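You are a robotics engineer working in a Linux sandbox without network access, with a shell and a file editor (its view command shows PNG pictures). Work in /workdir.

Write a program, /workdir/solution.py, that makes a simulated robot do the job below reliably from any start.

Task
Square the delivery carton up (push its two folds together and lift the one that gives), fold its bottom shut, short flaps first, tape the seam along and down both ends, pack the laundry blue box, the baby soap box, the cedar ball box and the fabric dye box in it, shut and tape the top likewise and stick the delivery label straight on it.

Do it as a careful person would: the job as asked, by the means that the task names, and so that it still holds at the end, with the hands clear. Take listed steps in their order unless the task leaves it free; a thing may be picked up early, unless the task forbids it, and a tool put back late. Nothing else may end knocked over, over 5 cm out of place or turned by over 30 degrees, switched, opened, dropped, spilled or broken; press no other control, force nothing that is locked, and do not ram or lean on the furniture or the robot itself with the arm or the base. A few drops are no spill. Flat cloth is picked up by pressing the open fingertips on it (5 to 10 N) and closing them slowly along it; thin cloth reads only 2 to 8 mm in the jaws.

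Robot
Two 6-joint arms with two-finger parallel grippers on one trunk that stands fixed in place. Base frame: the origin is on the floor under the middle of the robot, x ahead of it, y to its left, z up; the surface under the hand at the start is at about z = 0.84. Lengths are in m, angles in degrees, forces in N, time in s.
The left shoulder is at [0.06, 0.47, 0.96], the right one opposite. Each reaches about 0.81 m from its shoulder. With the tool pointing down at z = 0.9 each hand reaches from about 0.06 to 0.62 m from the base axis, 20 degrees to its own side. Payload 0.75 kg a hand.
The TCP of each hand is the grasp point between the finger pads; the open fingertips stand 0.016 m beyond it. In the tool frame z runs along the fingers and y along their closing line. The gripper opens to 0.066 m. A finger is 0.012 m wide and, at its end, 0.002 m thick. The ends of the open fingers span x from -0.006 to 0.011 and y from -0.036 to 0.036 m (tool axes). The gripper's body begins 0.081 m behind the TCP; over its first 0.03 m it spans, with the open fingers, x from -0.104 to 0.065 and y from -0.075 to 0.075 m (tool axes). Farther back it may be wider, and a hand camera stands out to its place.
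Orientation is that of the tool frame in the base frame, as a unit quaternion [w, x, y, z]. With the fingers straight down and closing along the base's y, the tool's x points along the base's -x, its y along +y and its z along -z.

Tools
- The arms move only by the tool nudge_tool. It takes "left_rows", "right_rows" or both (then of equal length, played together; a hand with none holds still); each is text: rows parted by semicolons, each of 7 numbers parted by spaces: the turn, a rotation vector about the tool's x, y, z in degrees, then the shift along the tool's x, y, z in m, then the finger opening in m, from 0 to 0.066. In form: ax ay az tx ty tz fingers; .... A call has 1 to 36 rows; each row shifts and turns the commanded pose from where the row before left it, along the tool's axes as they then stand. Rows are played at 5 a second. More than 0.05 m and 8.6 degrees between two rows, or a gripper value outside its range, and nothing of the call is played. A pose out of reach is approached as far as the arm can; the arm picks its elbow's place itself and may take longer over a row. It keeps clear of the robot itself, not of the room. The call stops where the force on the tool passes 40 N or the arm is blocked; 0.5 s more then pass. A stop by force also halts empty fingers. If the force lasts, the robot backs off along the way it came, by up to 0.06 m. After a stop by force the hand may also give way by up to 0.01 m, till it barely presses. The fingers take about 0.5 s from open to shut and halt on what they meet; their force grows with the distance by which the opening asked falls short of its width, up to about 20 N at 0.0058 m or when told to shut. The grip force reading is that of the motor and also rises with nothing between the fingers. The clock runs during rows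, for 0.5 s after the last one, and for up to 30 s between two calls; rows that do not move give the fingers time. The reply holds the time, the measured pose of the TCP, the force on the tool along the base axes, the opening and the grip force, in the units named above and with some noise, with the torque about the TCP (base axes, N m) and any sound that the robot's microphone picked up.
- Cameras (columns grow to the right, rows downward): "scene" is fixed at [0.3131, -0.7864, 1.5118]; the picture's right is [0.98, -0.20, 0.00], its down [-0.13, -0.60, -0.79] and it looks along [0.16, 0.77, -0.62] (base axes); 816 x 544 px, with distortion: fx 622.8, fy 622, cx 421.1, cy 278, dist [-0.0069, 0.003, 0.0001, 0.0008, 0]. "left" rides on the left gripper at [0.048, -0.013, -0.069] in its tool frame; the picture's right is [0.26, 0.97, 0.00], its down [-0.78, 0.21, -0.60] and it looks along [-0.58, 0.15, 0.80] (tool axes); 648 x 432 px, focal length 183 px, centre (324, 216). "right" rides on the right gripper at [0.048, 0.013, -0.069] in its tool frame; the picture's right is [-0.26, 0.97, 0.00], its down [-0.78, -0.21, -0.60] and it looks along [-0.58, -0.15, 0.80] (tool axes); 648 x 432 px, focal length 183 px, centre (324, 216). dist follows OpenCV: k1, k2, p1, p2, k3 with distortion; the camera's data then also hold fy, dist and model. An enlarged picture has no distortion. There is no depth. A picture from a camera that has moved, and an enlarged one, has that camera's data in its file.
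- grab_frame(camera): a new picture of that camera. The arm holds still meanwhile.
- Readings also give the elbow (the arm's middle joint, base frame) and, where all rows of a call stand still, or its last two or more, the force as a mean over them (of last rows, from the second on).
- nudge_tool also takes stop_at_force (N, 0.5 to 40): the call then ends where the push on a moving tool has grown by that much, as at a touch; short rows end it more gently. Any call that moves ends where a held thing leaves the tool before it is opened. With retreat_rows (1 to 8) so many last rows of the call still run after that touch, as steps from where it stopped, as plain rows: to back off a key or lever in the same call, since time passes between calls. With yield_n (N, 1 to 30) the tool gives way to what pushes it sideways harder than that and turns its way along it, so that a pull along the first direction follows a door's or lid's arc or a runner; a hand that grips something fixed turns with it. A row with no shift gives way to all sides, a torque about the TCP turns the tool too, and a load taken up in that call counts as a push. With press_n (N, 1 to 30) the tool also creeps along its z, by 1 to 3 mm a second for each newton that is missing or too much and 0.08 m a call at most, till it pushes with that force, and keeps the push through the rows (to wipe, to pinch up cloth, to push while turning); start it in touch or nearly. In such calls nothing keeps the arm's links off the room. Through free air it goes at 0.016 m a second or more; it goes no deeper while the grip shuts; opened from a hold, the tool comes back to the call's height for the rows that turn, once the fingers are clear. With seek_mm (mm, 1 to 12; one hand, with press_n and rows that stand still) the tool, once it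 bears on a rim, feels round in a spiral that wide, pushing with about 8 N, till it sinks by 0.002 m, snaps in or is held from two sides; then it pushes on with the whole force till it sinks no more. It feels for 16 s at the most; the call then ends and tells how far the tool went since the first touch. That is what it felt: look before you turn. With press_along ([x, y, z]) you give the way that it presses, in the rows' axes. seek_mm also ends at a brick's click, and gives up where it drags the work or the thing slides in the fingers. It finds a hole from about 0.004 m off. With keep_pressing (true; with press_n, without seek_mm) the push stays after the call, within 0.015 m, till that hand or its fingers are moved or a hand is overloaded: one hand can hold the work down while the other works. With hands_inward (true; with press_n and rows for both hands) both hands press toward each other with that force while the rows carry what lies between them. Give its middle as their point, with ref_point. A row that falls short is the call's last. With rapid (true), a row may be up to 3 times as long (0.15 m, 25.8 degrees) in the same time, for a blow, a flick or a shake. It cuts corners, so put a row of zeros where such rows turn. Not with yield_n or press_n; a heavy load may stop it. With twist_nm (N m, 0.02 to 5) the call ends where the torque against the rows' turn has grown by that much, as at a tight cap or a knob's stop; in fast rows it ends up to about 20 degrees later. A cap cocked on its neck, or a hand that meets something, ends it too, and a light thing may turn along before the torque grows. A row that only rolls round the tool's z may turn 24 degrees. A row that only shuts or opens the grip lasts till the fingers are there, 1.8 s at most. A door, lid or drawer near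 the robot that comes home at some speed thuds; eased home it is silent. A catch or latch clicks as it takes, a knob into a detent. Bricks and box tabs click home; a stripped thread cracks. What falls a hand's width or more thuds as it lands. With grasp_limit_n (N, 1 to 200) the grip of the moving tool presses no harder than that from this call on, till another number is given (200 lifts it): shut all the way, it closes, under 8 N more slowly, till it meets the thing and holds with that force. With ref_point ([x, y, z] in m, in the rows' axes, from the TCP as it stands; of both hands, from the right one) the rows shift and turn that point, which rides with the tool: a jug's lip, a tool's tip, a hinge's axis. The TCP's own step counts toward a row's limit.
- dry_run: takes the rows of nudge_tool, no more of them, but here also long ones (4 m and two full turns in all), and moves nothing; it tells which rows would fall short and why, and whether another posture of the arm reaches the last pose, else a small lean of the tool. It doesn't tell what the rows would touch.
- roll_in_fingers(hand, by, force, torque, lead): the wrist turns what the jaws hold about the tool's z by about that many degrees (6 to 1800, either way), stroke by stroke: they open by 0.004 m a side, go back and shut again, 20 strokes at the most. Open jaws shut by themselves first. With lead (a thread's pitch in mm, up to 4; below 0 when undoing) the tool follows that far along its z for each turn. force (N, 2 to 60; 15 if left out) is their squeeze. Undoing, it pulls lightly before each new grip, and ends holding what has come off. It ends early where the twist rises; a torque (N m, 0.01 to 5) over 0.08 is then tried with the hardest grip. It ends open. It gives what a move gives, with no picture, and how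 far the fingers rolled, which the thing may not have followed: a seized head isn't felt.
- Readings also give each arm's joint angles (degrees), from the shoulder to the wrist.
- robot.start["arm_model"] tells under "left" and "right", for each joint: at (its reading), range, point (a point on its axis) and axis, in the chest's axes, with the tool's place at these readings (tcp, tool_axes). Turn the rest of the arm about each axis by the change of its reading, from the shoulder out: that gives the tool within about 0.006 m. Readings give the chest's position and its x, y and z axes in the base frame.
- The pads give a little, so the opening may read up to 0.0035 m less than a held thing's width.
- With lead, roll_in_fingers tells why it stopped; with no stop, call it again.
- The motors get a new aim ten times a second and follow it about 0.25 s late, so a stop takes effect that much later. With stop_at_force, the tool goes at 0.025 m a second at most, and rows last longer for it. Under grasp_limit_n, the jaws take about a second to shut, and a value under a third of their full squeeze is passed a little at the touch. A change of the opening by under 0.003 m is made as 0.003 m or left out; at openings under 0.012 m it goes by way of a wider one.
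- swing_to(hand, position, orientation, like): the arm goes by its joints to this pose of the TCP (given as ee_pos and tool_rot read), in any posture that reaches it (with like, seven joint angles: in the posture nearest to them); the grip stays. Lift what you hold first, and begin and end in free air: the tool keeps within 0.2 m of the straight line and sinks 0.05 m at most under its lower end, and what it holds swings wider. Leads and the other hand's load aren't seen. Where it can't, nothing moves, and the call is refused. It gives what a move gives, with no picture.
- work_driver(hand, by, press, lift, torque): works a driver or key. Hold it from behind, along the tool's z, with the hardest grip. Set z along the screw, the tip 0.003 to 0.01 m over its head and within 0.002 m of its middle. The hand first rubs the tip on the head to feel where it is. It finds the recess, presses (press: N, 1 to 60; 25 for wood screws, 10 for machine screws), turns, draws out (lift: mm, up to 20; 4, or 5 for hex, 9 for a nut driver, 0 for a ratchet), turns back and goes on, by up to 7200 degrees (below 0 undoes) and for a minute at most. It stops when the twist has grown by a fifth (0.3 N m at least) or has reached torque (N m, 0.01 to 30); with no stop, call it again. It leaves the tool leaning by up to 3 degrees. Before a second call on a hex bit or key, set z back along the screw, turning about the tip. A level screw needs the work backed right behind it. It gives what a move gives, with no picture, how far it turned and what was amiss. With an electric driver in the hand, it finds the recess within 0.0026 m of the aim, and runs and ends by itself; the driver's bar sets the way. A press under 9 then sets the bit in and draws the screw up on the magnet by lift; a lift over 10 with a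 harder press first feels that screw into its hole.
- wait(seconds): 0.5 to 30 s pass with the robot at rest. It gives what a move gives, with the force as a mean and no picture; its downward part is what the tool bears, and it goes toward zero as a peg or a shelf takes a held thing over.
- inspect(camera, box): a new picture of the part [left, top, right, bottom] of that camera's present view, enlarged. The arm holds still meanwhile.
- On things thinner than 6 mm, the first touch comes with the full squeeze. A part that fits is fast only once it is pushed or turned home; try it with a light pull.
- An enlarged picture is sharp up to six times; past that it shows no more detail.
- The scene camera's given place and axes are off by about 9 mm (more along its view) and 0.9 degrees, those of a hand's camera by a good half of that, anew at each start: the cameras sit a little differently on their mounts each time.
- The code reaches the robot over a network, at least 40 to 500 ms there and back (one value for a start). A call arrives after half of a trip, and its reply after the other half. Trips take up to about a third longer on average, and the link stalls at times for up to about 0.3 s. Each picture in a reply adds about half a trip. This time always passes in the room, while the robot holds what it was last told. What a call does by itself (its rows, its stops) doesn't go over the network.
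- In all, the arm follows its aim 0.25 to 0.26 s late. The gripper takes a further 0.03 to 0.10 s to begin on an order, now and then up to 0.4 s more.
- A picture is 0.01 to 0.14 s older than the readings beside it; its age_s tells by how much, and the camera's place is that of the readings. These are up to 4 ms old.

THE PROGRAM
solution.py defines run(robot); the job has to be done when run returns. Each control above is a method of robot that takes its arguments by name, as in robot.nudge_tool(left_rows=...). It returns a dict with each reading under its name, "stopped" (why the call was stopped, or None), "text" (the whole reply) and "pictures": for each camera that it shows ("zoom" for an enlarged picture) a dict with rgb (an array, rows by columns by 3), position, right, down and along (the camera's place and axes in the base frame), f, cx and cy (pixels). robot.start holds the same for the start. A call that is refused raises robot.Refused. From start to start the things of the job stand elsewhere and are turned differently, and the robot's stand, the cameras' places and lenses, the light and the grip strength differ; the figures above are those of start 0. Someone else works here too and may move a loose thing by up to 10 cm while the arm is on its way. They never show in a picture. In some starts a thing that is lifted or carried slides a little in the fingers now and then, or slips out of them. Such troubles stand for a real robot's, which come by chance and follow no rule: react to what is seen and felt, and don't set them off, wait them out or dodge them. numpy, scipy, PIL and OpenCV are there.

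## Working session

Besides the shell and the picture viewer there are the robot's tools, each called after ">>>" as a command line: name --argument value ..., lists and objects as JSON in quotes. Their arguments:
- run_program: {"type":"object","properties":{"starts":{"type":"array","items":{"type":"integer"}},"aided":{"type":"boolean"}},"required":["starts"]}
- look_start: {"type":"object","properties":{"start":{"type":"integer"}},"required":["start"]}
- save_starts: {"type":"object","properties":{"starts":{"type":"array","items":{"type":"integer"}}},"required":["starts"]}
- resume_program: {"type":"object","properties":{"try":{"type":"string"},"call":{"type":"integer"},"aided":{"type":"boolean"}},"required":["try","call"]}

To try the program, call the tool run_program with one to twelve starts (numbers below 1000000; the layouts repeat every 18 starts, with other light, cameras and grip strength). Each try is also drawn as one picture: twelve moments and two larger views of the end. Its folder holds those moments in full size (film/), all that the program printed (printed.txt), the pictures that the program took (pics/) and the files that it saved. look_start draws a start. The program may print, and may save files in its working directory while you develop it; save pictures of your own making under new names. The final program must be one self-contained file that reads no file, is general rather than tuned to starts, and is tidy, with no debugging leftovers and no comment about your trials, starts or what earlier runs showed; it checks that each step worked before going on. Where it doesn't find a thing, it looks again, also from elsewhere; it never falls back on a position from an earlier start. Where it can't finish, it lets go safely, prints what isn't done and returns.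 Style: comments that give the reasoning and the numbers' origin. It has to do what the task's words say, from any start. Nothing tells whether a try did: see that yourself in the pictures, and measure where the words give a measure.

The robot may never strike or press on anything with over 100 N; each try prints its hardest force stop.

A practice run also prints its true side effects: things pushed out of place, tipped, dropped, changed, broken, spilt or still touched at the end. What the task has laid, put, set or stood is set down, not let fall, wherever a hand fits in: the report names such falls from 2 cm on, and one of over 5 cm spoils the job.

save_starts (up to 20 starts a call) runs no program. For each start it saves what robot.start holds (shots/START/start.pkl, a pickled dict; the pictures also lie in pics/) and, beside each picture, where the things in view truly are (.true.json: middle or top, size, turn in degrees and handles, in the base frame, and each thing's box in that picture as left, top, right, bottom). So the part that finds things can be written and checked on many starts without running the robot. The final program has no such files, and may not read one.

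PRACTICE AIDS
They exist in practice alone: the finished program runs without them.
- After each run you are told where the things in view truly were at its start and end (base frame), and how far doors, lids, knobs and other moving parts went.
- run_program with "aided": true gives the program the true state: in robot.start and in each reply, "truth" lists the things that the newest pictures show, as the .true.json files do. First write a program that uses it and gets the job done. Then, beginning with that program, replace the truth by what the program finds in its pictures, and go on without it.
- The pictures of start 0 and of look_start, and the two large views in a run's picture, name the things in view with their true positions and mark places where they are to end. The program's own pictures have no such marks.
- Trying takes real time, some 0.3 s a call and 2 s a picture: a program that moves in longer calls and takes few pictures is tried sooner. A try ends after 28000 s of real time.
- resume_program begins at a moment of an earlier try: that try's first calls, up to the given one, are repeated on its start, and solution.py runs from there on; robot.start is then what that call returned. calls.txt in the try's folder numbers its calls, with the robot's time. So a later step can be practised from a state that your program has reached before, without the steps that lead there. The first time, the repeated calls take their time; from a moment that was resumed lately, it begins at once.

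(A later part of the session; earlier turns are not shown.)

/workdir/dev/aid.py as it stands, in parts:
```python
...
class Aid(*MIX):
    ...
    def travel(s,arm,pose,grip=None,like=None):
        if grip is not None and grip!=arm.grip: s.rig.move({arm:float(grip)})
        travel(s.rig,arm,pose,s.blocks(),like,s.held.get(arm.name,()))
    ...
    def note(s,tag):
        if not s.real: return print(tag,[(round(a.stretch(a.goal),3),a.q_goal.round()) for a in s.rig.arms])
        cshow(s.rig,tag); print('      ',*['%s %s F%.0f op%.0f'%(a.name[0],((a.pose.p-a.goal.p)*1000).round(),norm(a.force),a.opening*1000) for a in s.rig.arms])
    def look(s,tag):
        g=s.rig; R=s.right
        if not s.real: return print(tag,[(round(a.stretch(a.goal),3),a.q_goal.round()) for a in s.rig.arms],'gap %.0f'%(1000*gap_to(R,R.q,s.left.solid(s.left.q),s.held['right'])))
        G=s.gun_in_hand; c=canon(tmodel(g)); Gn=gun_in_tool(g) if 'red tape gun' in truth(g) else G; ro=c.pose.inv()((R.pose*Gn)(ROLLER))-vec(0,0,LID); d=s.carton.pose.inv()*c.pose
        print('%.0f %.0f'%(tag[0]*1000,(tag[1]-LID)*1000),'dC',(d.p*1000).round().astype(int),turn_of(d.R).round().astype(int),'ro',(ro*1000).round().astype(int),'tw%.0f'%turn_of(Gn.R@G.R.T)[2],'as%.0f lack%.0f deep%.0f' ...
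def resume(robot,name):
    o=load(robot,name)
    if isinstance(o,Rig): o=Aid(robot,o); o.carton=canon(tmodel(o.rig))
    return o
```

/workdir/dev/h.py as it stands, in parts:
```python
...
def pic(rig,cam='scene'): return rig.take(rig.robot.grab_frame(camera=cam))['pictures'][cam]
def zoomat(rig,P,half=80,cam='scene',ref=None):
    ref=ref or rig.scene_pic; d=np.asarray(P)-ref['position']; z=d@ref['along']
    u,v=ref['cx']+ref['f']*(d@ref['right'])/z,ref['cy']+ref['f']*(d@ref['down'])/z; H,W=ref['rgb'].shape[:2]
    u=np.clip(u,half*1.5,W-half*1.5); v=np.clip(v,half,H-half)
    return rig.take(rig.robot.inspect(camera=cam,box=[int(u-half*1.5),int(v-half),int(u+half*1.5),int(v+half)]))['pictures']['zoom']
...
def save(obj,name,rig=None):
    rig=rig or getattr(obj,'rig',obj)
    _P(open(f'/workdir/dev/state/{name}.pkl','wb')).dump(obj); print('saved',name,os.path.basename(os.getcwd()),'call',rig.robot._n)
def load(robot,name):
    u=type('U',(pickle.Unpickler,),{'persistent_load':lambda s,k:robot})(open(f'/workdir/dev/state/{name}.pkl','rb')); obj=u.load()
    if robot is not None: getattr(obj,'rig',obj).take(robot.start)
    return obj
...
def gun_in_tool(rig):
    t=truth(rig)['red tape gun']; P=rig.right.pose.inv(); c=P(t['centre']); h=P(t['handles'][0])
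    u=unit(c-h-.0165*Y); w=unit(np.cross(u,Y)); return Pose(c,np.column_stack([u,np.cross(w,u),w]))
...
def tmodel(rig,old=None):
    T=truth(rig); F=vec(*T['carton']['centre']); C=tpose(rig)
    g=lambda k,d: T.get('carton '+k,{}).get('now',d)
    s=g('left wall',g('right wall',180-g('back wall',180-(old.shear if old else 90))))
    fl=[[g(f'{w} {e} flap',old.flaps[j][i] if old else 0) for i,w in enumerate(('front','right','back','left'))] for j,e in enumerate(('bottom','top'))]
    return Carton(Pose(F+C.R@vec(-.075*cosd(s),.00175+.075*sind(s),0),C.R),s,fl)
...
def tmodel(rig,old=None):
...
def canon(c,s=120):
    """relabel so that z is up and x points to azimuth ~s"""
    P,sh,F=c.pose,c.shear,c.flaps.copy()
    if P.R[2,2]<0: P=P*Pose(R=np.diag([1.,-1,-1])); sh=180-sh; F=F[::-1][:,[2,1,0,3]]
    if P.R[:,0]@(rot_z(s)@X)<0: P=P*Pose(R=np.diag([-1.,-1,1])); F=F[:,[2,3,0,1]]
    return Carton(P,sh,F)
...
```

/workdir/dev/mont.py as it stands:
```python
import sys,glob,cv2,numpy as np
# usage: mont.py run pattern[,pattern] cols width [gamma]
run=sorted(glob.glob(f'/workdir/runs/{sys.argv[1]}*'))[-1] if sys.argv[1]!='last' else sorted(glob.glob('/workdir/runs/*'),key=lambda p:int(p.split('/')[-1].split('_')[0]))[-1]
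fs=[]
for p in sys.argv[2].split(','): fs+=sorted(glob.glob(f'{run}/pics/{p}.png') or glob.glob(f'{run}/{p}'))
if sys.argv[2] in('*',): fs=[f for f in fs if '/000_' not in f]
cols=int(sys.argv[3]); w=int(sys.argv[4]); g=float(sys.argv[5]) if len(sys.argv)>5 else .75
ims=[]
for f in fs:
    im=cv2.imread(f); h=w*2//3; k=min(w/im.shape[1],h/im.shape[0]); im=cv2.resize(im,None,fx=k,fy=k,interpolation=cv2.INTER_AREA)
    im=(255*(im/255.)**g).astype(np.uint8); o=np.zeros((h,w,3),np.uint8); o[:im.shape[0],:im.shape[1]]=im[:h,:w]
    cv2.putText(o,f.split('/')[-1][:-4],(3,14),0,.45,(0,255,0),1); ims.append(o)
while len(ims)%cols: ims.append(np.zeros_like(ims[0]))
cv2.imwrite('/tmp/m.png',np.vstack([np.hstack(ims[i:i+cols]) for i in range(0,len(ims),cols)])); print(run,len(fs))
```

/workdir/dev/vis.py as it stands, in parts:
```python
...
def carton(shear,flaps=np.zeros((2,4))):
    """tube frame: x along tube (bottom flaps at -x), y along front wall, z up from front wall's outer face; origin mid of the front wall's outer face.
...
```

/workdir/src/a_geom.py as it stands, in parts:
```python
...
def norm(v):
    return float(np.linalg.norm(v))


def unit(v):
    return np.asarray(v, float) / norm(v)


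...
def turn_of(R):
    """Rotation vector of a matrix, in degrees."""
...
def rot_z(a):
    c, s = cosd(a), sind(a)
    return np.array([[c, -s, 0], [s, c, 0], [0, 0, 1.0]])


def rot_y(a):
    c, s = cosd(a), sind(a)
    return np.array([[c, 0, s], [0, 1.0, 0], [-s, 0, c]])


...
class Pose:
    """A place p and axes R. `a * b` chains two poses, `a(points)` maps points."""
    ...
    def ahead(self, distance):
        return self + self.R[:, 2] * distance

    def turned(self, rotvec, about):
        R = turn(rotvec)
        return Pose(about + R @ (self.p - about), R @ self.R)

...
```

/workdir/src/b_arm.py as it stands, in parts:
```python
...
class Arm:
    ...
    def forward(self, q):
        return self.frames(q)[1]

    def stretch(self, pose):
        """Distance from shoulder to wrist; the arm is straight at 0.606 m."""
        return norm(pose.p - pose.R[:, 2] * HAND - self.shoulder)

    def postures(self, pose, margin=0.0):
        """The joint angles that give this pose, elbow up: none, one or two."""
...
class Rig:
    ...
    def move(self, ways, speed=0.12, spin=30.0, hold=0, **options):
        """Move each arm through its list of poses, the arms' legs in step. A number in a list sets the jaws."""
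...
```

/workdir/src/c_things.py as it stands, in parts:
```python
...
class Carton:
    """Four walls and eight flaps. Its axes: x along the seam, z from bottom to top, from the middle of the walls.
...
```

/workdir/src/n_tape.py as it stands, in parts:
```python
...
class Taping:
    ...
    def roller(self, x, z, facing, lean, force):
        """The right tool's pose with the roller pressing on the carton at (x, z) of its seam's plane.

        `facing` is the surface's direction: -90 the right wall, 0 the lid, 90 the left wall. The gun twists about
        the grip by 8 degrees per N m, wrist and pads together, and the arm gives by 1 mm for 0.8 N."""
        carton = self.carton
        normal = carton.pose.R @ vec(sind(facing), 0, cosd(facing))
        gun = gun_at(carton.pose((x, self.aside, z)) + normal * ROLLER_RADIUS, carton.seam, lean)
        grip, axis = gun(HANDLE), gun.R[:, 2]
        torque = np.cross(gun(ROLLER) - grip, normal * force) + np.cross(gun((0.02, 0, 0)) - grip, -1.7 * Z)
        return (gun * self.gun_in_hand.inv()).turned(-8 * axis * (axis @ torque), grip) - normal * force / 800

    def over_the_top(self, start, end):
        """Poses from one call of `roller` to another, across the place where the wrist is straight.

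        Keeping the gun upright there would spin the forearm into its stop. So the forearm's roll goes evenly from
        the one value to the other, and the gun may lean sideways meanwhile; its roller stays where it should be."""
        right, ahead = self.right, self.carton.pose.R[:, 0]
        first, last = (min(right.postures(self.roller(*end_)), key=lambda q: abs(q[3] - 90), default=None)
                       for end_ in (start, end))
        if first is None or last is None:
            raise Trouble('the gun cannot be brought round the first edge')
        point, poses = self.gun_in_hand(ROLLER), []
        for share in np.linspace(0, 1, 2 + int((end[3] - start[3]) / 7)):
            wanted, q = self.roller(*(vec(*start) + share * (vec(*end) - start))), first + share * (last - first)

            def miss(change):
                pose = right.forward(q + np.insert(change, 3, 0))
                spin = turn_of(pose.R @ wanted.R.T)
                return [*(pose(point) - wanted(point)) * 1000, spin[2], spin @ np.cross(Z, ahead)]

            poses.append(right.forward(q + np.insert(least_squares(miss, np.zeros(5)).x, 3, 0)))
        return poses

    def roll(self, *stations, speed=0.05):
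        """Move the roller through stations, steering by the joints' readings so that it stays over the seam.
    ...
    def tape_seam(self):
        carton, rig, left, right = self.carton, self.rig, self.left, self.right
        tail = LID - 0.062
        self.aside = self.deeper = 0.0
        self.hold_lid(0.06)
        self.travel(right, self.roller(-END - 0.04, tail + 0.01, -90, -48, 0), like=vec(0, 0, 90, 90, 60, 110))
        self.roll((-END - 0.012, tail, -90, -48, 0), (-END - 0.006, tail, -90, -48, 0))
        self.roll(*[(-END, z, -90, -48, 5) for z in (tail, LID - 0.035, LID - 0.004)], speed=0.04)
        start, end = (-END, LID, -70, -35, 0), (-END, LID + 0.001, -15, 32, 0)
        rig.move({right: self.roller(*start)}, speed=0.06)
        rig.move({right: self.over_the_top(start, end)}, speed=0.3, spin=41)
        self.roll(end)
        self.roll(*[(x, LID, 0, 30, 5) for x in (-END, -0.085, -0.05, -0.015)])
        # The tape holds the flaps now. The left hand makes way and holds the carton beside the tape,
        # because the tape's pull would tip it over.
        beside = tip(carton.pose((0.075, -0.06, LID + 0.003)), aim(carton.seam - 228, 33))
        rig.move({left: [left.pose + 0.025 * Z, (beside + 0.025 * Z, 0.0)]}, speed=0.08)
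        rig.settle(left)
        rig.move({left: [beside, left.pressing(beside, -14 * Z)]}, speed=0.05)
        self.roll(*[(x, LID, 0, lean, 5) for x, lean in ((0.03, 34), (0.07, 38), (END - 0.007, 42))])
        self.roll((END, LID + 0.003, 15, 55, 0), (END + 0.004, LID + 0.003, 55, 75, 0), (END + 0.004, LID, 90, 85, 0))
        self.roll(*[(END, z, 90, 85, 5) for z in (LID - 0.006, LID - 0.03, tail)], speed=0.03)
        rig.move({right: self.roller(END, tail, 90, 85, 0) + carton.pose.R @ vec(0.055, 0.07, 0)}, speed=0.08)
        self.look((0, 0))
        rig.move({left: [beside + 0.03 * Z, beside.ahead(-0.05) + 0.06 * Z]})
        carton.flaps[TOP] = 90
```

>>> resume_program --try "061_start0" --call 123 --aided true

```text
start 0: the program ran to its end; ended at 297 s after 38 calls; force stops 0; side effects: pc gun is still touched; picture: runs/065_start0/film.png
truly, at the start (base frame, m): laundry blue box middle [0.439, 0.193, 0.869], turned -89.0 degrees; delivery carton inside top [0.4, -0.115, 0.918], turned -90.0 degrees; baby soap box middle [0.442, 0.083, 0.868], turned -89.0 degrees; cedar ball box middle [0.354, 0.191, 0.87], turned -89.0 degrees; fabric dye box middle [0.357, 0.081, 0.867], turned -89.0 degrees; delivery label middle [0.566, 0.141, 0.926], turned -89.0 degrees; delivery carton left bottom flap middle [0.36, -0.08, 0.848], turned to 0.0 degrees (shut 90.0, open 0.0); goods board middle [0.486, 0.139, 0.845], turned -89.0 degrees; delivery carton front bottom flap middle [0.356, -0.115, 0.842], turned to 0.0 degrees (shut 90.0, open 0.0); delivery carton left wall middle [0.445, -0.08, 0.848], turned to 2.0 degrees (shut 90.0, open 0.0); delivery carton back bottom flap middle [0.356, -0.265, 0.851], turned to 0.0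 degrees (shut 90.0, open 0.0); label feeder middle [0.592, 0.142, 0.888], turned -89.0 degrees; delivery carton right bottom flap middle [0.36, -0.3, 0.844], turned to -0.0 degrees (shut 90.0, open 0.0); delivery carton back wall middle [0.445, -0.265, 0.851], turned to 178.0 degrees (shut 90.0, open 0.0); delivery carton left top flap middle [0.53, -0.08, 0.848], turned to 0.0 degrees (shut 90.0, open 0.0); delivery carton front top flap middle [0.534, -0.115, 0.842], turned to 0.0 degrees (shut 90.0, open 0.0)
truly, at the end (base frame, m): delivery carton middle [0.44, -0.149, 0.966], turned 124.0 degrees; laundry blue box middle [0.439, 0.193, 0.869], turned -89.0 degrees; delivery carton inside top [0.377, -0.192, 1.011], turned 124.0 degrees; baby soap box middle [0.442, 0.084, 0.868], turned -88.0 degrees; cedar ball box middle [0.354, 0.191, 0.87], turned -89.0 degrees; fabric dye box middle [0.357, 0.081, 0.867], turned -89.0 degrees; delivery label middle [0.566, 0.141, 0.926], turned -89.0 degrees; red tape gun middle [0.126, 0.036, 1.007], turned -63.0 degrees; delivery carton right bottom flap middle [0.332, -0.129, 1.013], turned to 90.0 degrees (shut 90.0, open 0.0); delivery carton right wall middle [0.312, -0.097, 0.966], turned to 87.6 degrees (shut 90.0, open 0.0); delivery carton front bottom flap middle [0.408, -0.17, 1.017], turned to 90.3 degrees (shut 90.0, open 0.0); delivery carton back bottom flap middle [0.341, -0.209, 1.017], turned to 90.1 degrees (shut 90.0, open 0.0); delivery carton right top flap middle [0.312, -0.097, 0.882], turned to -0.0 degrees (shut 90.0, open 0.0); delivery carton front top flap middle [0.44, -0.149, 0.878], turned to 0.5 degrees (shut 90.0, open 0.0); delivery carton back wall middle [0.31, -0.23, 0.966], turned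 to 92.4 degrees (shut 90.0, open 0.0); delivery carton left bottom flap middle [0.417, -0.25, 1.013], turned to 90.0 degrees (shut 90.0, open 0.0)
truly, parts that move: delivery carton left bottom flap turns from 90 (shut) to 0 (open) degrees: 0 at the start, 0 to 90.1 on the way, 90 at the end; delivery carton front bottom flap turns from 90 (shut) to 0 (open) degrees: 0 at the start, 0 to 90.3 on the way, 90.3 at the end; delivery carton left wall turns from 90 (shut) to 0 (open) degrees: 2 at the start, 2 to 87.7 on the way, 87.6 at the end; delivery carton back bottom flap turns from 90 (shut) to 0 (open) degrees: 0 at the start, 0 to 90.3 on the way, 90.1 at the end; delivery carton right bottom flap turns from 90 (shut) to 0 (open) degrees: -0 at the start, -0 to 90.2 on the way, 90 at the end; delivery carton back wall turns from 90 (shut) to 0 (open) degrees: 178 at the start, 92.3 to 178 on the way, 92.4 at the end; delivery carton left top flap turns from 90 (shut) to 0 (open) degrees: 0 at the start, 0 to 0 on the way, 0 at the end; delivery carton front top flap turns from 90 (shut) to 0 (open) degrees: 0 at the start, 0 to 0.5 on the way, 0.5 at the end
-126 -62 dC [0 0 0] [0 0 0] ro [-138   -2  -63] tw1 as0 lack-2 deep0 g [1 0 1]
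-120 -62 dC [0 0 0] [0 0 0] ro [-132    0  -64] tw0 as-0 lack-2 deep0 g [0 0 1]
-114 -62 dC [0 0 0] [0 0 0] ro [-128   -1  -63] tw-1 as-0 lack-3 deep-2 g [2 2 0]
-114 -62 dC [0 0 0] [0 0 0] ro [-128   -1  -62] tw-2 as-0 lack-0 deep-2 g [1 3 0]
-114 -35 dC [0 0 0] [0 0 0] ro [-127   -3  -32] tw-1 as1 lack-0 deep-3 g [2 2 1]
-114 -4 dC [0 0 0] [0 0 0] ro [-127   -2   -7] tw-1 as1 lack0 deep-2 g [1 2 2] rip
-114 1 dC [0 0 0] [0 0 0] ro [-109   -4   14] tw1 as1 lack4 deep0 g [ 3 -3  3]
-114 0 dC [0 0 0] [0 0 0] ro [-107   -3   13] tw1 as2 lack1 deep0 g [ 4 -2  2] rip
-85 0 dC [0 0 0] [0 0 0] ro [-79  -3  13] tw0 as2 lack0 deep1 g [ 4 -3  2] rip
-50 0 dC [0 0 0] [0 0 0] ro [-47  -3  14] tw0 as3 lack-0 deep1 g [ 4 -3  2] rip
-15 0 dC [0 0 0] [0 0 0] ro [-11  -3  13] tw0 as4 lack-0 deep1 g [ 4 -3  2] rip
30 0 dC [0 0 0] [0 0 0] ro [35 -3 13] tw0 as4 lack-1 deep-0 g [ 4 -3  2] rip, rip
70 0 dC [0 0 0] [0 0 0] ro [72 -4 14] tw-0 as5 lack-1 deep-1 g [ 4 -3  2] rip
106 0 dC [0 0 0] [0 0 0] ro [135   2  -8] tw3 as2 lack15 deep12 g [ 3 -7  2] rip
114 3 dC [0 0 0] [0 0 0] ro [125   0  -6] tw2 as0 lack6 deep0 g [ 3 -6  2]
118 3 dC [0 0 0] [0 0 0] ro [137  -1  -5] tw3 as-0 lack3 deep0 g [ 3 -6  2]
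118 0 dC [0 0 0] [0 0 0] ro [137  -3 -12] tw2 as0 lack-1 deep0 g [ 4 -5  2]
114 -6 dC [0 0 0] [0 0 0] ro [126   1 -12] tw2 as0 lack5 deep4 g [ 4 -5  1] rip
114 -6 dC [0 0 0] [0 0 0] ro [128  25 -16] tw2 as-0 lack2 deep5 g [ 5 -7 -8]
114 -6 dC [0 0 0] [0 0 0] ro [127  28 -14] tw2 as-0 lack1 deep6 g [ 4 -7 -9]
114 -30 dC [0 0 0] [0 0 0] ro [127  27 -36] tw2 as-0 lack1 deep6 g [ 4 -8 -9]
114 -62 dC [0 0 0] [0 0 0] ro [128  26 -70] tw3 as0 lack0 deep7 g [ 4 -8 -9]
0 -52 dC [0 0 0] [0 0 0] ro [194 100 -78] tw2 as0 lack0 deep7 g [  5  -8 -10] snap
taped n=36 C=[ 0.375 -0.19   0.966] s=124.2 tilt=0 sh=92 up=[90 90 90 90.] dn=[-2  1  1 -0.]
       l [0. 1. 1.] F7 op0 r [-1.  1. -4.] F18 op14
saved taped 065_start0 call 36
```

```bash
cd /workdir; cat runs/065_start0/printed.txt | cut -c1-150 | head -12
```

```text
-126 -62 dC [0 0 0] [0 0 0] ro [-138   -2  -63] tw1 as0 lack-2 deep0 g [1 0 1]
-120 -62 dC [0 0 0] [0 0 0] ro [-132    0  -64] tw0 as-0 lack-2 deep0 g [0 0 1]
-114 -62 dC [0 0 0] [0 0 0] ro [-128   -1  -63] tw-1 as-0 lack-3 deep-2 g [2 2 0]
-114 -62 dC [0 0 0] [0 0 0] ro [-128   -1  -62] tw-2 as-0 lack-0 deep-2 g [1 3 0]
-114 -35 dC [0 0 0] [0 0 0] ro [-127   -3  -32] tw-1 as1 lack-0 deep-3 g [2 2 1]
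-114 -4 dC [0 0 0] [0 0 0] ro [-127   -2   -7] tw-1 as1 lack0 deep-2 g [1 2 2] rip
-114 1 dC [0 0 0] [0 0 0] ro [-109   -4   14] tw1 as1 lack4 deep0 g [ 3 -3  3]
-114 0 dC [0 0 0] [0 0 0] ro [-107   -3   13] tw1 as2 lack1 deep0 g [ 4 -2  2] rip
-85 0 dC [0 0 0] [0 0 0] ro [-79  -3  13] tw0 as2 lack0 deep1 g [ 4 -3  2] rip
-50 0 dC [0 0 0] [0 0 0] ro [-47  -3  14] tw0 as3 lack-0 deep1 g [ 4 -3  2] rip
-15 0 dC [0 0 0] [0 0 0] ro [-11  -3  13] tw0 as4 lack-0 deep1 g [ 4 -3  2] rip
30 0 dC [0 0 0] [0 0 0] ro [35 -3 13] tw0 as4 lack-1 deep-0 g [ 4 -3  2] rip, rip
```

```bash
cd /workdir; python3 dev/mont.py last '*_left,*zoom' 2 600 .7
```

```text
/workdir/runs/065_start0 2
```

View /tmp/m.png

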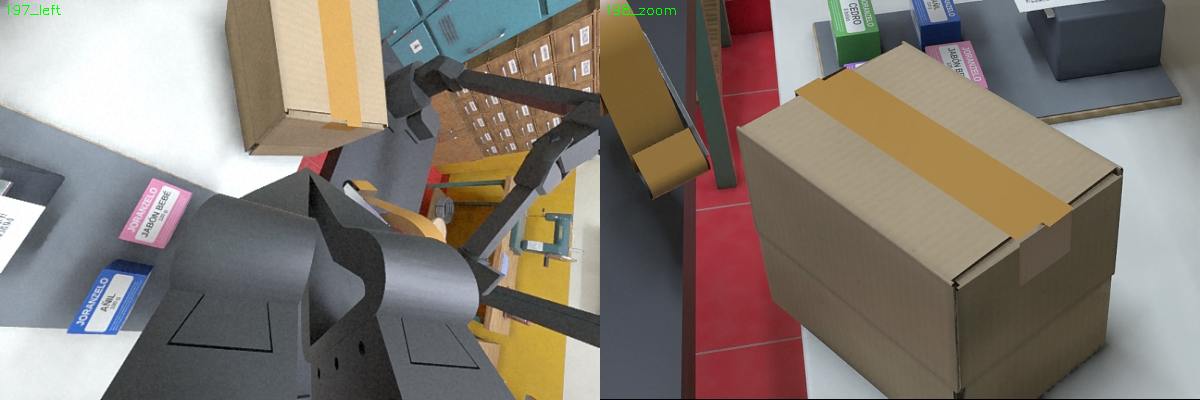

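```bash
cd /workdir; python3 - <<'E'
s=open('/workdir/src/n_tape.py').read()
s=s.replace("        grip, axis = gun(HANDLE)","        gun = gun.turned(gun.R[:, 1] * self.bias, gun(ROLLER))\n        grip, axis = gun(HANDLE)")
s=s.replace("self.aside = self.deeper = 0.0","self.aside = self.deeper = self.bias = 0.0")
s=s.replace("-90, -48","-90, -55").replace("-90, -55, 5","-90, -55, 7").replace("tail = LID - 0.062","tail = LID - 0.054")
s=s.replace("        self.roll((END, LID + 0.003, 15","        if self.stop_early: return\n        self.roll((END, LID + 0.003, 15")
s=s.replace("(END - 0.007, 42)","(END - 0.018, 40)")
open('/workdir/src/n_tape.py','w').write(s)
E
cat > solution.py <<'E'
import sys; sys.path.insert(0,'/workdir/dev')
from aid import *
def run(robot):
    j=resume(robot,'ready'); g=j.rig; L,R=g.arms
    G=j.gun_in_hand=gun_in_tool(g); j.carton=canon(tmodel(g)); C0=j.carton.pose
    g.move({L:L.pose+.06*Z}); j.carton.flaps[TOP]=54,90,54,90
    j.stop_early=True; j.tape_seam(); save(j,'top')
    j.roll((END, LID + 0.005, 15, 50, 0), (END + 0.004, LID + 0.003, 55, 75, 0), (END + 0.004, LID, 90, 85, 0))
    for b,z in ((9,-.008),(6,-.027),(3,-.046),(0,-.046)):
        j.bias=b; print('bias',b,'handle y %.0f'%(1000*(C0.inv()*j.roller(END,LID,90,85,0)*G)(HANDLE)[1]))
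        j.roll((END+.003,LID+z,90,85,0)); j.roll((END,LID+z,90,85,6.5),(END,LID+z-.008,90,85,6.5),speed=.03)
E
python3 dev/dry.py -v | grep -E "bias|dry|DRY"
```

```text
bias 9 handle y 33
bias 6 handle y 23
bias 3 handle y 11
bias 0 handle y 0
dry ok
```

>>> resume_program --try "061_start0" --call 123 --aided true

```text
start 0: the program ran to its end; ended at 305 s after 50 calls; force stops 0; side effects: pc carton front bottom is still touched; pc gun is still touched; pc gun does not stay where it was left; picture: runs/066_start0/film.png
truly, at the start (base frame, m): laundry blue box middle [0.439, 0.193, 0.869], turned -89.0 degrees; delivery carton inside top [0.4, -0.115, 0.918], turned -90.0 degrees; baby soap box middle [0.442, 0.083, 0.868], turned -89.0 degrees; cedar ball box middle [0.354, 0.191, 0.87], turned -89.0 degrees; fabric dye box middle [0.357, 0.081, 0.867], turned -89.0 degrees; delivery label middle [0.566, 0.141, 0.926], turned -89.0 degrees; delivery carton left bottom flap middle [0.36, -0.08, 0.848], turned to 0.0 degrees (shut 90.0, open 0.0); goods board middle [0.486, 0.139, 0.845], turned -89.0 degrees; delivery carton front bottom flap middle [0.356, -0.115, 0.842], turned to 0.0 degrees (shut 90.0, open 0.0); delivery carton left wall middle [0.445, -0.08, 0.848], turned to 2.0 degrees (shut 90.0, open 0.0); delivery carton back bottom flap middle [0.356, -0.265, 0.851], turned to 0.0 degrees (shut 90.0, open 0.0); label feeder middle [0.592, 0.142, 0.888], turned -89.0 degrees; delivery carton right bottom flap middle [0.36, -0.3, 0.844], turned to -0.0 degrees (shut 90.0, open 0.0); delivery carton back wall middle [0.445, -0.265, 0.851], turned to 178.0 degrees (shut 90.0, open 0.0); delivery carton left top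 flap middle [0.53, -0.08, 0.848], turned to 0.0 degrees (shut 90.0, open 0.0); delivery carton front top flap middle [0.534, -0.115, 0.842], turned to 0.0 degrees (shut 90.0, open 0.0)
truly, at the end (base frame, m): delivery carton middle [0.445, -0.15, 0.966], turned 127.0 degrees; laundry blue box middle [0.439, 0.193, 0.869], turned -89.0 degrees; delivery carton inside top [0.384, -0.195, 1.011], turned 127.0 degrees; baby soap box middle [0.442, 0.084, 0.868], turned -88.0 degrees; cedar ball box middle [0.354, 0.191, 0.87], turned -89.0 degrees; fabric dye box middle [0.357, 0.081, 0.867], turned -89.0 degrees; delivery label middle [0.566, 0.141, 0.926], turned -89.0 degrees; delivery carton right bottom flap middle [0.337, -0.135, 1.013], turned to 90.0 degrees (shut 90.0, open 0.0); delivery carton front bottom flap middle [0.415, -0.172, 1.017], turned to 90.3 degrees (shut 90.0, open 0.0); delivery carton right wall middle [0.315, -0.103, 0.966], turned to 87.6 degrees (shut 90.0, open 0.0); red tape gun middle [0.222, 0.016, 1.022], turned -61.0 degrees; delivery carton back bottom flap middle [0.349, -0.213, 1.017], turned to 90.1 degrees (shut 90.0, open 0.0); delivery carton right top flap middle [0.315, -0.103, 0.881], turned to -0.0 degrees (shut 90.0, open 0.0); delivery carton left bottom flap middle [0.427, -0.251, 1.013], turned to 90.0 degrees (shut 90.0, open 0.0); delivery carton back wall middle [0.318, -0.236, 0.966], turned to 92.4 degrees (shut 90.0, open 0.0); delivery carton left wall middle [0.448, -0.283, 0.966], turned to 87.6 degrees (shut 90.0, open 0.0)
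truly, parts that move: delivery carton left bottom flap turns from 90 (shut) to 0 (open) degrees: 0 at the start, 0 to 90.2 on the way, 90 at the end; delivery carton front bottom flap turns from 90 (shut) to 0 (open) degrees: 0 at the start, 0 to 90.3 on the way, 90.3 at the end; delivery carton left wall turns from 90 (shut) to 0 (open) degrees: 2 at the start, 2 to 87.7 on the way, 87.6 at the end; delivery carton back bottom flap turns from 90 (shut) to 0 (open) degrees: 0 at the start, 0 to 90.3 on the way, 90.1 at the end; delivery carton right bottom flap turns from 90 (shut) to 0 (open) degrees: -0 at the start, -0 to 90.2 on the way, 90 at the end; delivery carton back wall turns from 90 (shut) to 0 (open) degrees: 178 at the start, 92.3 to 178 on the way, 92.4 at the end; delivery carton left top flap turns from 90 (shut) to 0 (open) degrees: 0 at the start, 0 to 0 on the way, 0 at the end; delivery carton front top flap turns from 90 (shut) to 0 (open) degrees: 0 at the start, 0 to 0 on the way, 0 at the end
0 as1 lack0 deep0 g [ 4 -3  3]
-85 0 dC [ 0 -1  0] [0 0 0] ro [-80  -3  13] tw0 as1 lack0 deep1 g [ 4 -3  3] rip
-50 0 dC [ 0 -1  0] [0 0 0] ro [-46  -4  13] tw0 as3 lack-0 deep1 g [ 4 -3  2] rip
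-15 0 dC [ 0 -1  0] [0 0 0] ro [-10  -2  13] tw0 as3 lack0 deep1 g [ 4 -3  2] rip
30 0 dC [ 0 -1  0] [0 0 0] ro [33 -4 14] tw-0 as3 lack-1 deep0 g [ 4 -3  3] rip, rip
70 0 dC [ 0 -1  0] [0 0 0] ro [77 -2 13] tw1 as4 lack-1 deep-1 g [ 4 -4  2] rip
96 0 dC [ 0 -1  0] [0 0 0] ro [105  -4  14] tw-0 as4 lack-0 deep-1 g [ 4 -4  3] rip
saved top 066_start0 call 28
114 5 dC [ 0 -1  0] [0 0 0] ro [132   4   9] tw3 as0 lack4 deep0 g [ 3 -7  2]
118 3 dC [ 0 -1  0] [0 0 0] ro [138   1  -4] tw3 as-0 lack3 deep0 g [ 4 -6  2]
118 0 dC [ 0 -1  0] [0 0 0] ro [135   3 -17] tw3 as-2 lack0 deep0 g [ 4 -5  1]
bias 9 handle y 31
116 -8 dC [ 0 -1  0] [0 0 0] ro [137   0 -22] tw3 as-1 lack-1 deep0 g [ 4 -5  2]
114 -8 dC [ 0 -1  0] [0 0 0] ro [129   0 -16] tw3 as-1 lack3 deep2 g [ 4 -6  2] rip
114 -8 dC [-2 -1  0] [0 0 1] ro [128   1 -16] tw3 as-0 lack2 deep4 g [ 4 -6  1]
114 -8 dC [-2 -1  0] [0 0 1] ro [129   0 -17] tw3 as-0 lack1 deep4 g [ 4 -7  2]
114 -16 dC [-3 -2  0] [0 0 1] ro [128  13 -24] tw3 as0 lack2 deep6 g [ 5 -7 -3] rip
bias 6 handle y 22
116 -27 dC [-3 -2  0] [0 0 1] ro [132  24 -42] tw2 as-0 lack1 deep0 g [ 5 -8 -8]
114 -27 dC [-3 -2  0] [0 0 1] ro [127  26 -35] tw2 as-0 lack8 deep7 g [ 5 -8 -8]
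114 -27 dC [-4 -3  0] [0 0 1] ro [126  26 -35] tw2 as-1 lack2 deep9 g [ 5 -7 -8]
114 -27 dC [-4 -3  0] [0 0 2] ro [126  25 -33] tw2 as-1 lack1 deep9 g [ 5 -7 -8]
114 -35 dC [-5 -4  0] [0 0 2] ro [126  24 -39] tw2 as-1 lack1 deep10 g [ 5 -7 -8]
bias 3 handle y 10
116 -46 dC [-5 -4  0] [0 0 2] ro [133  25 -61] tw2 as-1 lack0 deep0 g [ 5 -8 -9]
114 -46 dC [-5 -4  0] [0 0 2] ro [130  25 -52] tw2 as-1 lack8 deep6 g [ 4 -7 -8]
114 -46 dC [-5 -4  0] [0 0 2] ro [128  23 -54] tw2 as-1 lack5 deep10 g [ 5 -8 -8]
114 -46 dC [-5 -3  0] [0 0 2] ro [128  24 -53] tw2 as-1 lack1 deep11 g [ 5 -7 -9]
114 -54 dC [-6 -4  0] [0 0 2] ro [127  25 -58] tw2 as-0 lack1 deep12 g [ 5 -7 -9]
bias 0 handle y -0
116 -46 dC [-6 -4  0] [0 0 2] ro [135  24 -62] tw2 as-0 lack-1 deep0 g [ 5 -8 -9]
114 -46 dC [-6 -4  0] [0 0 2] ro [132  24 -52] tw2 as-0 lack8 deep7 g [ 4 -7 -8]
114 -46 dC [-6 -4  0] [0 0 2] ro [128  26 -52] tw2 as-1 lack5 deep11 g [ 4 -7 -9]
114 -46 dC [-6 -4  0] [0 0 2] ro [128  26 -52] tw2 as-1 lack2 deep13 g [ 4 -8 -9]
114 -54 dC [-7 -4  0] [0 0 3] ro [128  24 -57] tw2 as-2 lack1 deep13 g [ 4 -8 -9]
```

```bash
cd /workdir; cat runs/066_start0/printed.txt | cut -c1-150 | head -22
```

```text
-126 -54 dC [ 0 -1  0] [0 0 0] ro [-137    0  -54] tw1 as-1 lack-0 deep0 g [1 0 0]
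-120 -54 dC [ 0 -1  0] [0 0 0] ro [-131   -1  -56] tw1 as-1 lack-1 deep0 g [ 0 -1  0]
-114 -54 dC [ 3 -1  2] [0 1 0] ro [-128   -1  -54] tw-0 as-1 lack-1 deep-1 g [2 1 1] rip
-114 -35 dC [ 4 -1  3] [0 2 0] ro [-128   -3  -38] tw-1 as1 lack1 deep0 g [2 2 1] rip
-114 -4 dC [ 4 -1  3] [0 2 0] ro [-127    1  -10] tw-1 as0 lack3 deep2 g [1 2 0] rip
-114 1 dC [ 0 -1  0] [0 0 0] ro [-110   -3   13] tw1 as1 lack-1 deep0 g [ 3 -3  3]
-114 0 dC [ 0 -1  0] [0 0 0] ro [-106   -3   13] tw0 as1 lack0 deep0 g [ 4 -3  3]
-85 0 dC [ 0 -1  0] [0 0 0] ro [-80  -3  13] tw0 as1 lack0 deep1 g [ 4 -3  3] rip
-50 0 dC [ 0 -1  0] [0 0 0] ro [-46  -4  13] tw0 as3 lack-0 deep1 g [ 4 -3  2] rip
-15 0 dC [ 0 -1  0] [0 0 0] ro [-10  -2  13] tw0 as3 lack0 deep1 g [ 4 -3  2] rip
30 0 dC [ 0 -1  0] [0 0 0] ro [33 -4 14] tw-0 as3 lack-1 deep0 g [ 4 -3  3] rip, rip
70 0 dC [ 0 -1  0] [0 0 0] ro [77 -2 13] tw1 as4 lack-1 deep-1 g [ 4 -4  2] rip
96 0 dC [ 0 -1  0] [0 0 0] ro [105  -4  14] tw-0 as4 lack-0 deep-1 g [ 4 -4  3] rip
saved top 066_start0 call 28
114 5 dC [ 0 -1  0] [0 0 0] ro [132   4   9] tw3 as0 lack4 deep0 g [ 3 -7  2]
118 3 dC [ 0 -1  0] [0 0 0] ro [138   1  -4] tw3 as-0 lack3 deep0 g [ 4 -6  2]
118 0 dC [ 0 -1  0] [0 0 0] ro [135   3 -17] tw3 as-2 lack0 deep0 g [ 4 -5  1]
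bias 9 handle y 31
116 -8 dC [ 0 -1  0] [0 0 0] ro [137   0 -22] tw3 as-1 lack-1 deep0 g [ 4 -5  2]
114 -8 dC [ 0 -1  0] [0 0 0] ro [129   0 -16] tw3 as-1 lack3 deep2 g [ 4 -6  2] rip
114 -8 dC [-2 -1  0] [0 0 1] ro [128   1 -16] tw3 as-0 lack2 deep4 g [ 4 -6  1]
114 -8 dC [-2 -1  0] [0 0 1] ro [129   0 -17] tw3 as-0 lack1 deep4 g [ 4 -7  2]
```

```bash
cd /workdir
cat > solution.py <<'E'
import sys; sys.path.insert(0,'/workdir/dev')
from aid import *
def run(robot):
    j=resume(robot,'ready'); g=j.rig; L,R=g.arms
    G=j.gun_in_hand=gun_in_tool(g); j.carton=canon(tmodel(g)); C0=j.carton.pose
    def show(t):
        pic(g); Gn=gun_in_tool(g); print(t,'dip %.0f'%math.degrees(-math.asin(R.pose.R[2,2])),'tilt %.1f'%math.degrees(math.asin(Gn.R[2,0])),(Gn.p*1000).round(),R.q.round(),R.opening)
    g.move({R:R.goal+.06*Z-.05*C0.R[:,0]}); P=R.goal; w=P.ahead(-.2).p; ax=-C0.R[:,0]; show('0')
    for a in (20,35,50,65,80):
        g.move({R:P.turned(ax*a,w)},spin=40,hold=2); show(a)
    g.move({R:P},spin=40); show('back')
E
python3 dev/dry.py -v
```

```text
0 dip 8 tilt 10.7 [-148.   33.  -13.] [-20.  18.  80.  85.  62. 132.] 0.0
20 dip -11 tilt -6.2 [-190.   64.  -66.] [-20.  18.  80. 106.  65. 120.] 0.0
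35 dip -26 tilt -18.0 [-212.   77. -115.] [-20.  18.  80. 122.  70. 112.] 0.0
50 dip -41 tilt -28.4 [-226.   78. -170.] [-20.  18.  80. 135.  77. 106.] 0.0
65 dip -56 tilt -36.7 [-229.   70. -225.] [-20.  18.  80. 148.  85. 101.] 0.0
80 dip -70 tilt -41.9 [-223.   51. -277.] [-20.  18.  80. 160.  94.  99.] 0.0
back dip 8 tilt 10.7 [-148.   33.  -13.] [-20.  18.  80.  85.  62. 132.] 0.0
dry ok
```

>>> resume_program --try "061_start0" --call 123 --aided true

```text
start 0: the program ran to its end; ended at 251 s after 14 calls; force stops 0; side effects: pc carton back bottom is still touched; pc carton front bottom is still touched; pc gun is still touched; picture: runs/067_start0/film.png
truly, at the start (base frame, m): laundry blue box middle [0.439, 0.193, 0.869], turned -89.0 degrees; delivery carton inside top [0.4, -0.115, 0.918], turned -90.0 degrees; baby soap box middle [0.442, 0.083, 0.868], turned -89.0 degrees; cedar ball box middle [0.354, 0.191, 0.87], turned -89.0 degrees; fabric dye box middle [0.357, 0.081, 0.867], turned -89.0 degrees; delivery label middle [0.566, 0.141, 0.926], turned -89.0 degrees; delivery carton left bottom flap middle [0.36, -0.08, 0.848], turned to 0.0 degrees (shut 90.0, open 0.0); goods board middle [0.486, 0.139, 0.845], turned -89.0 degrees; delivery carton front bottom flap middle [0.356, -0.115, 0.842], turned to 0.0 degrees (shut 90.0, open 0.0); delivery carton left wall middle [0.445, -0.08, 0.848], turned to 2.0 degrees (shut 90.0, open 0.0); delivery carton back bottom flap middle [0.356, -0.265, 0.851], turned to 0.0 degrees (shut 90.0, open 0.0); label feeder middle [0.592, 0.142, 0.888], turned -89.0 degrees; delivery carton right bottom flap middle [0.36, -0.3, 0.844], turned to -0.0 degrees (shut 90.0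, open 0.0); delivery carton back wall middle [0.445, -0.265, 0.851], turned to 178.0 degrees (shut 90.0, open 0.0); delivery carton left top flap middle [0.53, -0.08, 0.848], turned to 0.0 degrees (shut 90.0, open 0.0); delivery carton front top flap middle [0.534, -0.115, 0.842], turned to 0.0 degrees (shut 90.0, open 0.0)
truly, at the end (base frame, m): delivery carton middle [0.44, -0.149, 0.966], turned 124.0 degrees; laundry blue box middle [0.439, 0.193, 0.869], turned -89.0 degrees; delivery carton inside top [0.376, -0.192, 1.011], turned 124.0 degrees; baby soap box middle [0.442, 0.084, 0.868], turned -88.0 degrees; cedar ball box middle [0.354, 0.191, 0.87], turned -89.0 degrees; fabric dye box middle [0.357, 0.081, 0.867], turned -89.0 degrees; delivery label middle [0.566, 0.141, 0.926], turned -89.0 degrees; delivery carton right bottom flap middle [0.332, -0.129, 1.013], turned to 90.0 degrees (shut 90.0, open 0.0); delivery carton back bottom flap middle [0.341, -0.209, 1.017], turned to 90.3 degrees (shut 90.0, open 0.0); delivery carton front bottom flap middle [0.408, -0.17, 1.017], turned to 90.3 degrees (shut 90.0, open 0.0); delivery carton right wall middle [0.312, -0.097, 0.966], turned to 87.7 degrees (shut 90.0, open 0.0); delivery carton back wall middle [0.309, -0.23, 0.966], turned to 92.3 degrees (shut 90.0, open 0.0); red tape gun middle [0.548, -0.508, 1.096], turned 154.0 degrees; delivery carton left bottom flap middle [0.417, -0.25, 1.013], turned to 90.0 degrees (shut 90.0, open 0.0); delivery carton back top flap middle [0.31, -0.229, 0.878], turned to 1.5 degrees (shut 90.0, open 0.0); delivery carton left wall middle [0.437, -0.282, 0.966], turned to 87.7 degrees (shut 90.0, open 0.0)
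truly, parts that move: delivery carton left bottom flap turns from 90 (shut) to 0 (open) degrees: 0 at the start, 0 to 90 on the way, 90 at the end; delivery carton front bottom flap turns from 90 (shut) to 0 (open) degrees: 0 at the start, 0 to 90.3 on the way, 90.3 at the end; delivery carton left wall turns from 90 (shut) to 0 (open) degrees: 2 at the start, 2 to 87.7 on the way, 87.7 at the end; delivery carton back bottom flap turns from 90 (shut) to 0 (open) degrees: 0 at the start, 0 to 90.3 on the way, 90.3 at the end; delivery carton right bottom flap turns from 90 (shut) to 0 (open) degrees: -0 at the start, -0 to 90 on the way, 90 at the end; delivery carton back wall turns from 90 (shut) to 0 (open) degrees: 178 at the start, 92.3 to 178 on the way, 92.3 at the end; delivery carton left top flap turns from 90 (shut) to 0 (open) degrees: 0 at the start, 0 to 0 on the way, 0 at the end; delivery carton front top flap turns from 90 (shut) to 0 (open) degrees: 0 at the start, 0 to 0 on the way, 0 at the end
0 dip 9 tilt 8.2 [-80.  23. -36.] [-20.  18.  80.  85.  62. 131.] 0.0133
20 dip -11 tilt 8.4 [-79.  22. -36.] [-20.  18.  80. 106.  65. 119.] 0.0133
35 dip -26 tilt 8.5 [-80.  22. -36.] [-20.  18.  80. 121.  71. 111.] 0.0133
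50 dip -41 tilt -10.2 [-74.  20. -63.] [-20.  18.  80. 135.  77. 105.] 0.013
65 dip -55 tilt -10.7 [-75.  20. -63.] [-20.  18.  80. 148.  85. 101.] 0.013
80 dip -69 tilt -10.4 [-74.  20. -62.] [-20.  18.  79. 160.  94.  99.] 0.013
back dip 8 tilt -9.1 [-76.  23. -61.] [-20.  18.  80.  85.  62. 132.] 0.013
```

```bash
cd /workdir
python3 - <<'E'
s=open('/workdir/src/n_tape.py').read()
s=s.replace("        gun = gun.turned(gun.R[:, 1] * self.bias, gun(ROLLER))\n","")
s=s.replace("self.aside = self.deeper = self.bias = 0.0","self.aside = self.deeper = 0.0")
s=s.replace("        if self.stop_early: return\n","")
s=s.replace("""        self.travel(right, self.roller(-END - 0.04, tail + 0.01, -90, -55, 0), like=vec(0, 0, 90, 90, 60, 110))
""","""        ready = self.roller(-END - 0.05, LID + 0.01, -90, -48, 0)
        self.travel(right, ready, like=vec(0, 0, 90, 90, 60, 110))
        # The gun can swing between the jaws. Tipped up, it swings against the hand, where pressing keeps it.
        rig.move({right: [ready.turned(-carton.pose.R[:, 0] * angle, ready.ahead(-HAND).p) for angle in (30, 62, 62, 30, 0)]},
                 spin=40)
        self.see_gun_in_hand()
""")
s=s.replace("-90, -55, 7","-90, -55, 6.5").replace("90, 85, 5)","90, 85, 5.5)").replace("(END - 0.018, 40)","(END - 0.016, 40)")
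s=s.replace("""            poses.append(right.forward(q + np.insert(least_squares(miss, np.zeros(5)).x, 3, 0)))
""","""            pose = right.forward(q + np.insert(least_squares(miss, np.zeros(5)).x, 3, 0))
            # A roller that leans reaches lower with one rim.
            poses.append(pose + unit(Z - ahead) * 0.035 * math.radians(norm(turn_of(pose.R @ wanted.R.T))))
""")
open('/workdir/src/n_tape.py','w').write(s)
s=open('/workdir/dev/aid.py').read()
s=s.replace("    def look(","""    def see_gun_in_hand(s):
        if s.real: pic(s.rig); s.gun_in_hand=gun_in_tool(s.rig); print('gun tilt %.1f'%math.degrees(math.asin(s.gun_in_hand.R[2,0])),s.gun_in_hand.p)
        else: s.gun_in_hand=Pose((-.076,.022,-.061),rot_y(9.5)@np.diag([-1.,1,-1])@rot_z(2.4)) if 0 else Pose((-.076,.022,-.061),rot_y(-19.7)@s.gun_in_hand.R)
    def look(""")
open('/workdir/dev/aid.py','w').write(s)
E
cat > solution.py <<'E'
import sys; sys.path.insert(0,'/workdir/dev')
from aid import *
def run(robot):
    j=resume(robot,'ready'); g=j.rig; L,R=g.arms
    G=j.gun_in_hand=gun_in_tool(g); j.carton=canon(tmodel(g)); C0=j.carton.pose
    g.move({L:L.pose+.06*Z}); j.carton.flaps[TOP]=54,90,54,90
    j.tape_seam(); j.note('taped'); print(j.gun_in_hand.R); save(j,'taped')
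    j.travel(L,tip(C0((END+.09,-.12,LID+.03)),aim(-100,40,150))); pic(g,'left')
    zoomat(g,C0((0,0,0)),110)
E
python3 dev/dry.py -v | cut -c1-200 | sed 's/array//g; s/00000000000[0-9]*//g; s/99999999999[0-9]*//g'
```

```text
(-0.1255, -0.00174, np.float64(0.0)) [(0.523, ([-69.,  32.,  72.,  25.,  26., -30.])), (0.384, ([-10.,  15., 113., 133.,  54.,  95.]))] gap 60
(-0.1195, -0.00174, np.float64(0.0)) [(0.523, ([-69.,  32.,  72.,  25.,  26., -30.])), (0.38, ([ -9.,  14., 114., 134.,  54.,  94.]))] gap 60
(-0.1135, -0.00174, np.float64(0.011482465221275044)) [(0.523, ([-69.,  32.,  72.,  25.,  26., -30.])), (0.371, ([ -8.,  13., 116., 136.,  52.,  97.]))] gap 60
(-0.1135, -0.00174, np.float64(0.011482465221275044)) [(0.523, ([-69.,  32.,  72.,  25.,  26., -30.])), (0.365, ([ -6.,  12., 117., 137.,  52.,  96.]))] gap 60
(-0.1135, -0.00174, np.float64(0.011482465221275044)) [(0.523, ([-69.,  32.,  72.,  25.,  26., -30.])), (0.359, ([ -5.,  11., 118., 139.,  52.,  95.]))] gap 60
(-0.1135, -0.00174, np.float64(0.011482465221275044)) [(0.523, ([-69.,  32.,  72.,  25.,  26., -30.])), (0.358, ([ -5.,  11., 119., 139.,  52.,  95.]))] gap 60
(-0.1135, -0.00174, np.float64(0.011482465221275044)) [(0.523, ([-69.,  32.,  72.,  25.,  26., -30.])), (0.358, ([ -5.,  11., 119., 139.,  52.,  95.]))] gap 60
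(-0.1135, 0.01725, np.float64(0.011482465221275055)) [(0.523, ([-69.,  32.,  72.,  25.,  26., -30.])), (0.364, ([ -5.,   8., 117., 137.,  49.,  98.]))] gap 60
(-0.1135, 0.04825, np.float64(0.011482465221275055)) [(0.523, ([-69.,  32.,  72.,  25.,  26., -30.])), (0.374, ([ -5.,   5., 115., 133.,  45., 103.]))] gap 60
DRY FAIL Trouble('the right hand cannot reach [ 0.454 -0.176  1.234]') [('solution.py', 7), ('n_tape.py', 100), ('b_arm.py', 239), ('b_arm.py', 255), ('b_arm.py', 205)]
[([-69.,  32.,  72.,  25.,  26., -30.]), ([ -3.,  -1., 110., 126.,  40.,  90.])]
```

```bash
cd /workdir; cat > /tmp/t2.py <<'E'
import sys; sys.path.insert(0,'/workdir/dev')
from aid import *
j=load(None,'ready'); g=j.rig; L,R=g.arms; G0=gun_in_tool(g); j.aside=0
for name,G in (('rev',Pose((-.076,.022,-.061),rot_y(-19.7)@G0.R)),):
  j.gun_in_hand=G
  for (dx,dy) in ((0,0),(0,.02),(.1,-.05)):
    for lid in (.9665,.892):
      j.carton=Carton(Pose((.372+dx,-.18+dy,lid),rot_z(122)),90)
      print(name,dx,dy,lid)
      for st in ((-END,0,-90,-55,0),(-END,LID,-70,-35,0),(-END,LID,-45,0,0),(-END,LID,-15,20,0),(-END,LID,-15,32,0),(-END,LID,-15,45,0),(0,LID,0,35,0),(END,LID,0,42,0),(END,0,90,85,0)):
          P=j.roller(*st); print('   ',st[3],'%.2f'%R.stretch(P),*[q.round()[3:] for q in R.postures(P)],end=';')
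      print()
E
python3 /tmp/t2.py | sed 's/\. / /g; s/  */ /g'
```

```text
rev 0 0 0.9665
 -55 0.36 [139 53 90.] [-41 -53 -90.]; -35 0.38 [130 38 85.] [-50 -38 -95.]; 0 0.38 [140 23 43.] [ -40 -23 -137.]; 20 0.38 [172 16 -10.] [ -8 -16 170.]; 32 0.37 [-167 18 -44.] [ 13 -18 136.]; 45 0.36 [-153 24 -70.] [ 27 -24 110.]; 35 0.40 [-123 33 -90.] [ 57 -33 90.]; 42 0.47 [-110 45 -110.] [ 70 -45 70.]; 85 0.48 [-117 55 -134.] [ 63 -55 46.];
rev 0 0 0.892
 -55 0.35 [144 63 80.] [ -36 -63 -100.]; -35 0.35 [141 49 70.] [ -39 -49 -110.]; 0 0.34 [154 35 26.] [ -26 -35 -154.]; 20 0.33 [ -4 -31 166.]; 32 0.33 [-172 33 -38.] [ 8 -33 142.]; 45 0.32 [-163 38 -59.] [ 17 -38 121.]; 35 0.36 [-138 42 -71.] [ 42 -42 109.]; 42 0.44 [-120 51 -94.] [ 60 -51 86.]; 85 0.48 [-122 59 -124.] [ 58 -59 56.];
rev 0 0.02 0.9665
 -55 0.36 [142 51 87.] [-38 -51 -93.]; -35 0.38 [135 36 81.] [-45 -36 -99.]; 0 0.39 [148 20 34.] [ -32 -20 -146.]; 20 0.39 [ 4 -17 158.]; 32 0.38 [-158 19 -53.] [ 22 -19 127.]; 45 0.37 [-148 25 -75.] [ 32 -25 105.]; 35 0.42 [-121 34 -92.] [ 59 -34 88.]; 42 0.49 [-108 45 -112.] [ 72 -45 68.]; 85 0.50 [-115 54 -137.] [ 65 -54 43.];
rev 0 0.02 0.892
 -55 0.35 [147 62 78.] [ -33 -62 -102.]; -35 0.35 [145 47 67.] [ -35 -47 -113.]; 0 0.34 [161 34 20.] [ -19 -34 -160.]; 20 0.34 [ 2 -31 160.]; 32 0.34 [-167 34 -43.] [ 13 -34 137.]; 45 0.33 [-159 38 -62.] [ 21 -38 118.]; 35 0.38 [-136 43 -74.] [ 44 -43 106.]; 42 0.45 [-119 50 -96.] [ 61 -50 84.]; 85 0.50 [-120 58 -128.] [ 60 -58 52.];
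rev 0.1 -0.05 0.9665
 -55 0.47 [128 48 103.] [-52 -48 -77.]; -35 0.48 [119 40 98.] [-61 -40 -82.]; 0 0.45 [120 31 62.] [ -60 -31 -118.]; 20 0.43 [130 25 32.] [ -50 -25 -148.]; 32 0.42 [141 22 8.] [ -39 -22 -172.]; 45 0.40 [156 23 -21.] [-24 -23 159.]; 35 0.42 [-157 20 -56.] [ 23 -20 124.]; 42 0.45 [-123 32 -97.] [ 57 -32 83.]; 85 0.45 [-132 48 -121.] [ 48 -48 59.];
rev 0.1 -0.05 0.892
 -55 0.46 [134 55 93.] [-46 -55 -87.]; -35 0.45 [130 47 83.] [-50 -47 -97.]; 0 0.41 [136 40 44.] [ -44 -40 -136.]; 20 0.39 [147 35 13.] [ -33 -35 -167.]; 32 0.38 [155 35 -8.] [-25 -35 172.]; 45 0.36 [165 36 -31.] [-15 -36 149.]; 35 0.38 [-166 33 -46.] [ 14 -33 134.]; 42 0.42 [-137 40 -80.] [ 43 -40 100.]; 85 0.45 [-138 55 -112.] [ 42 -55 68.];
```

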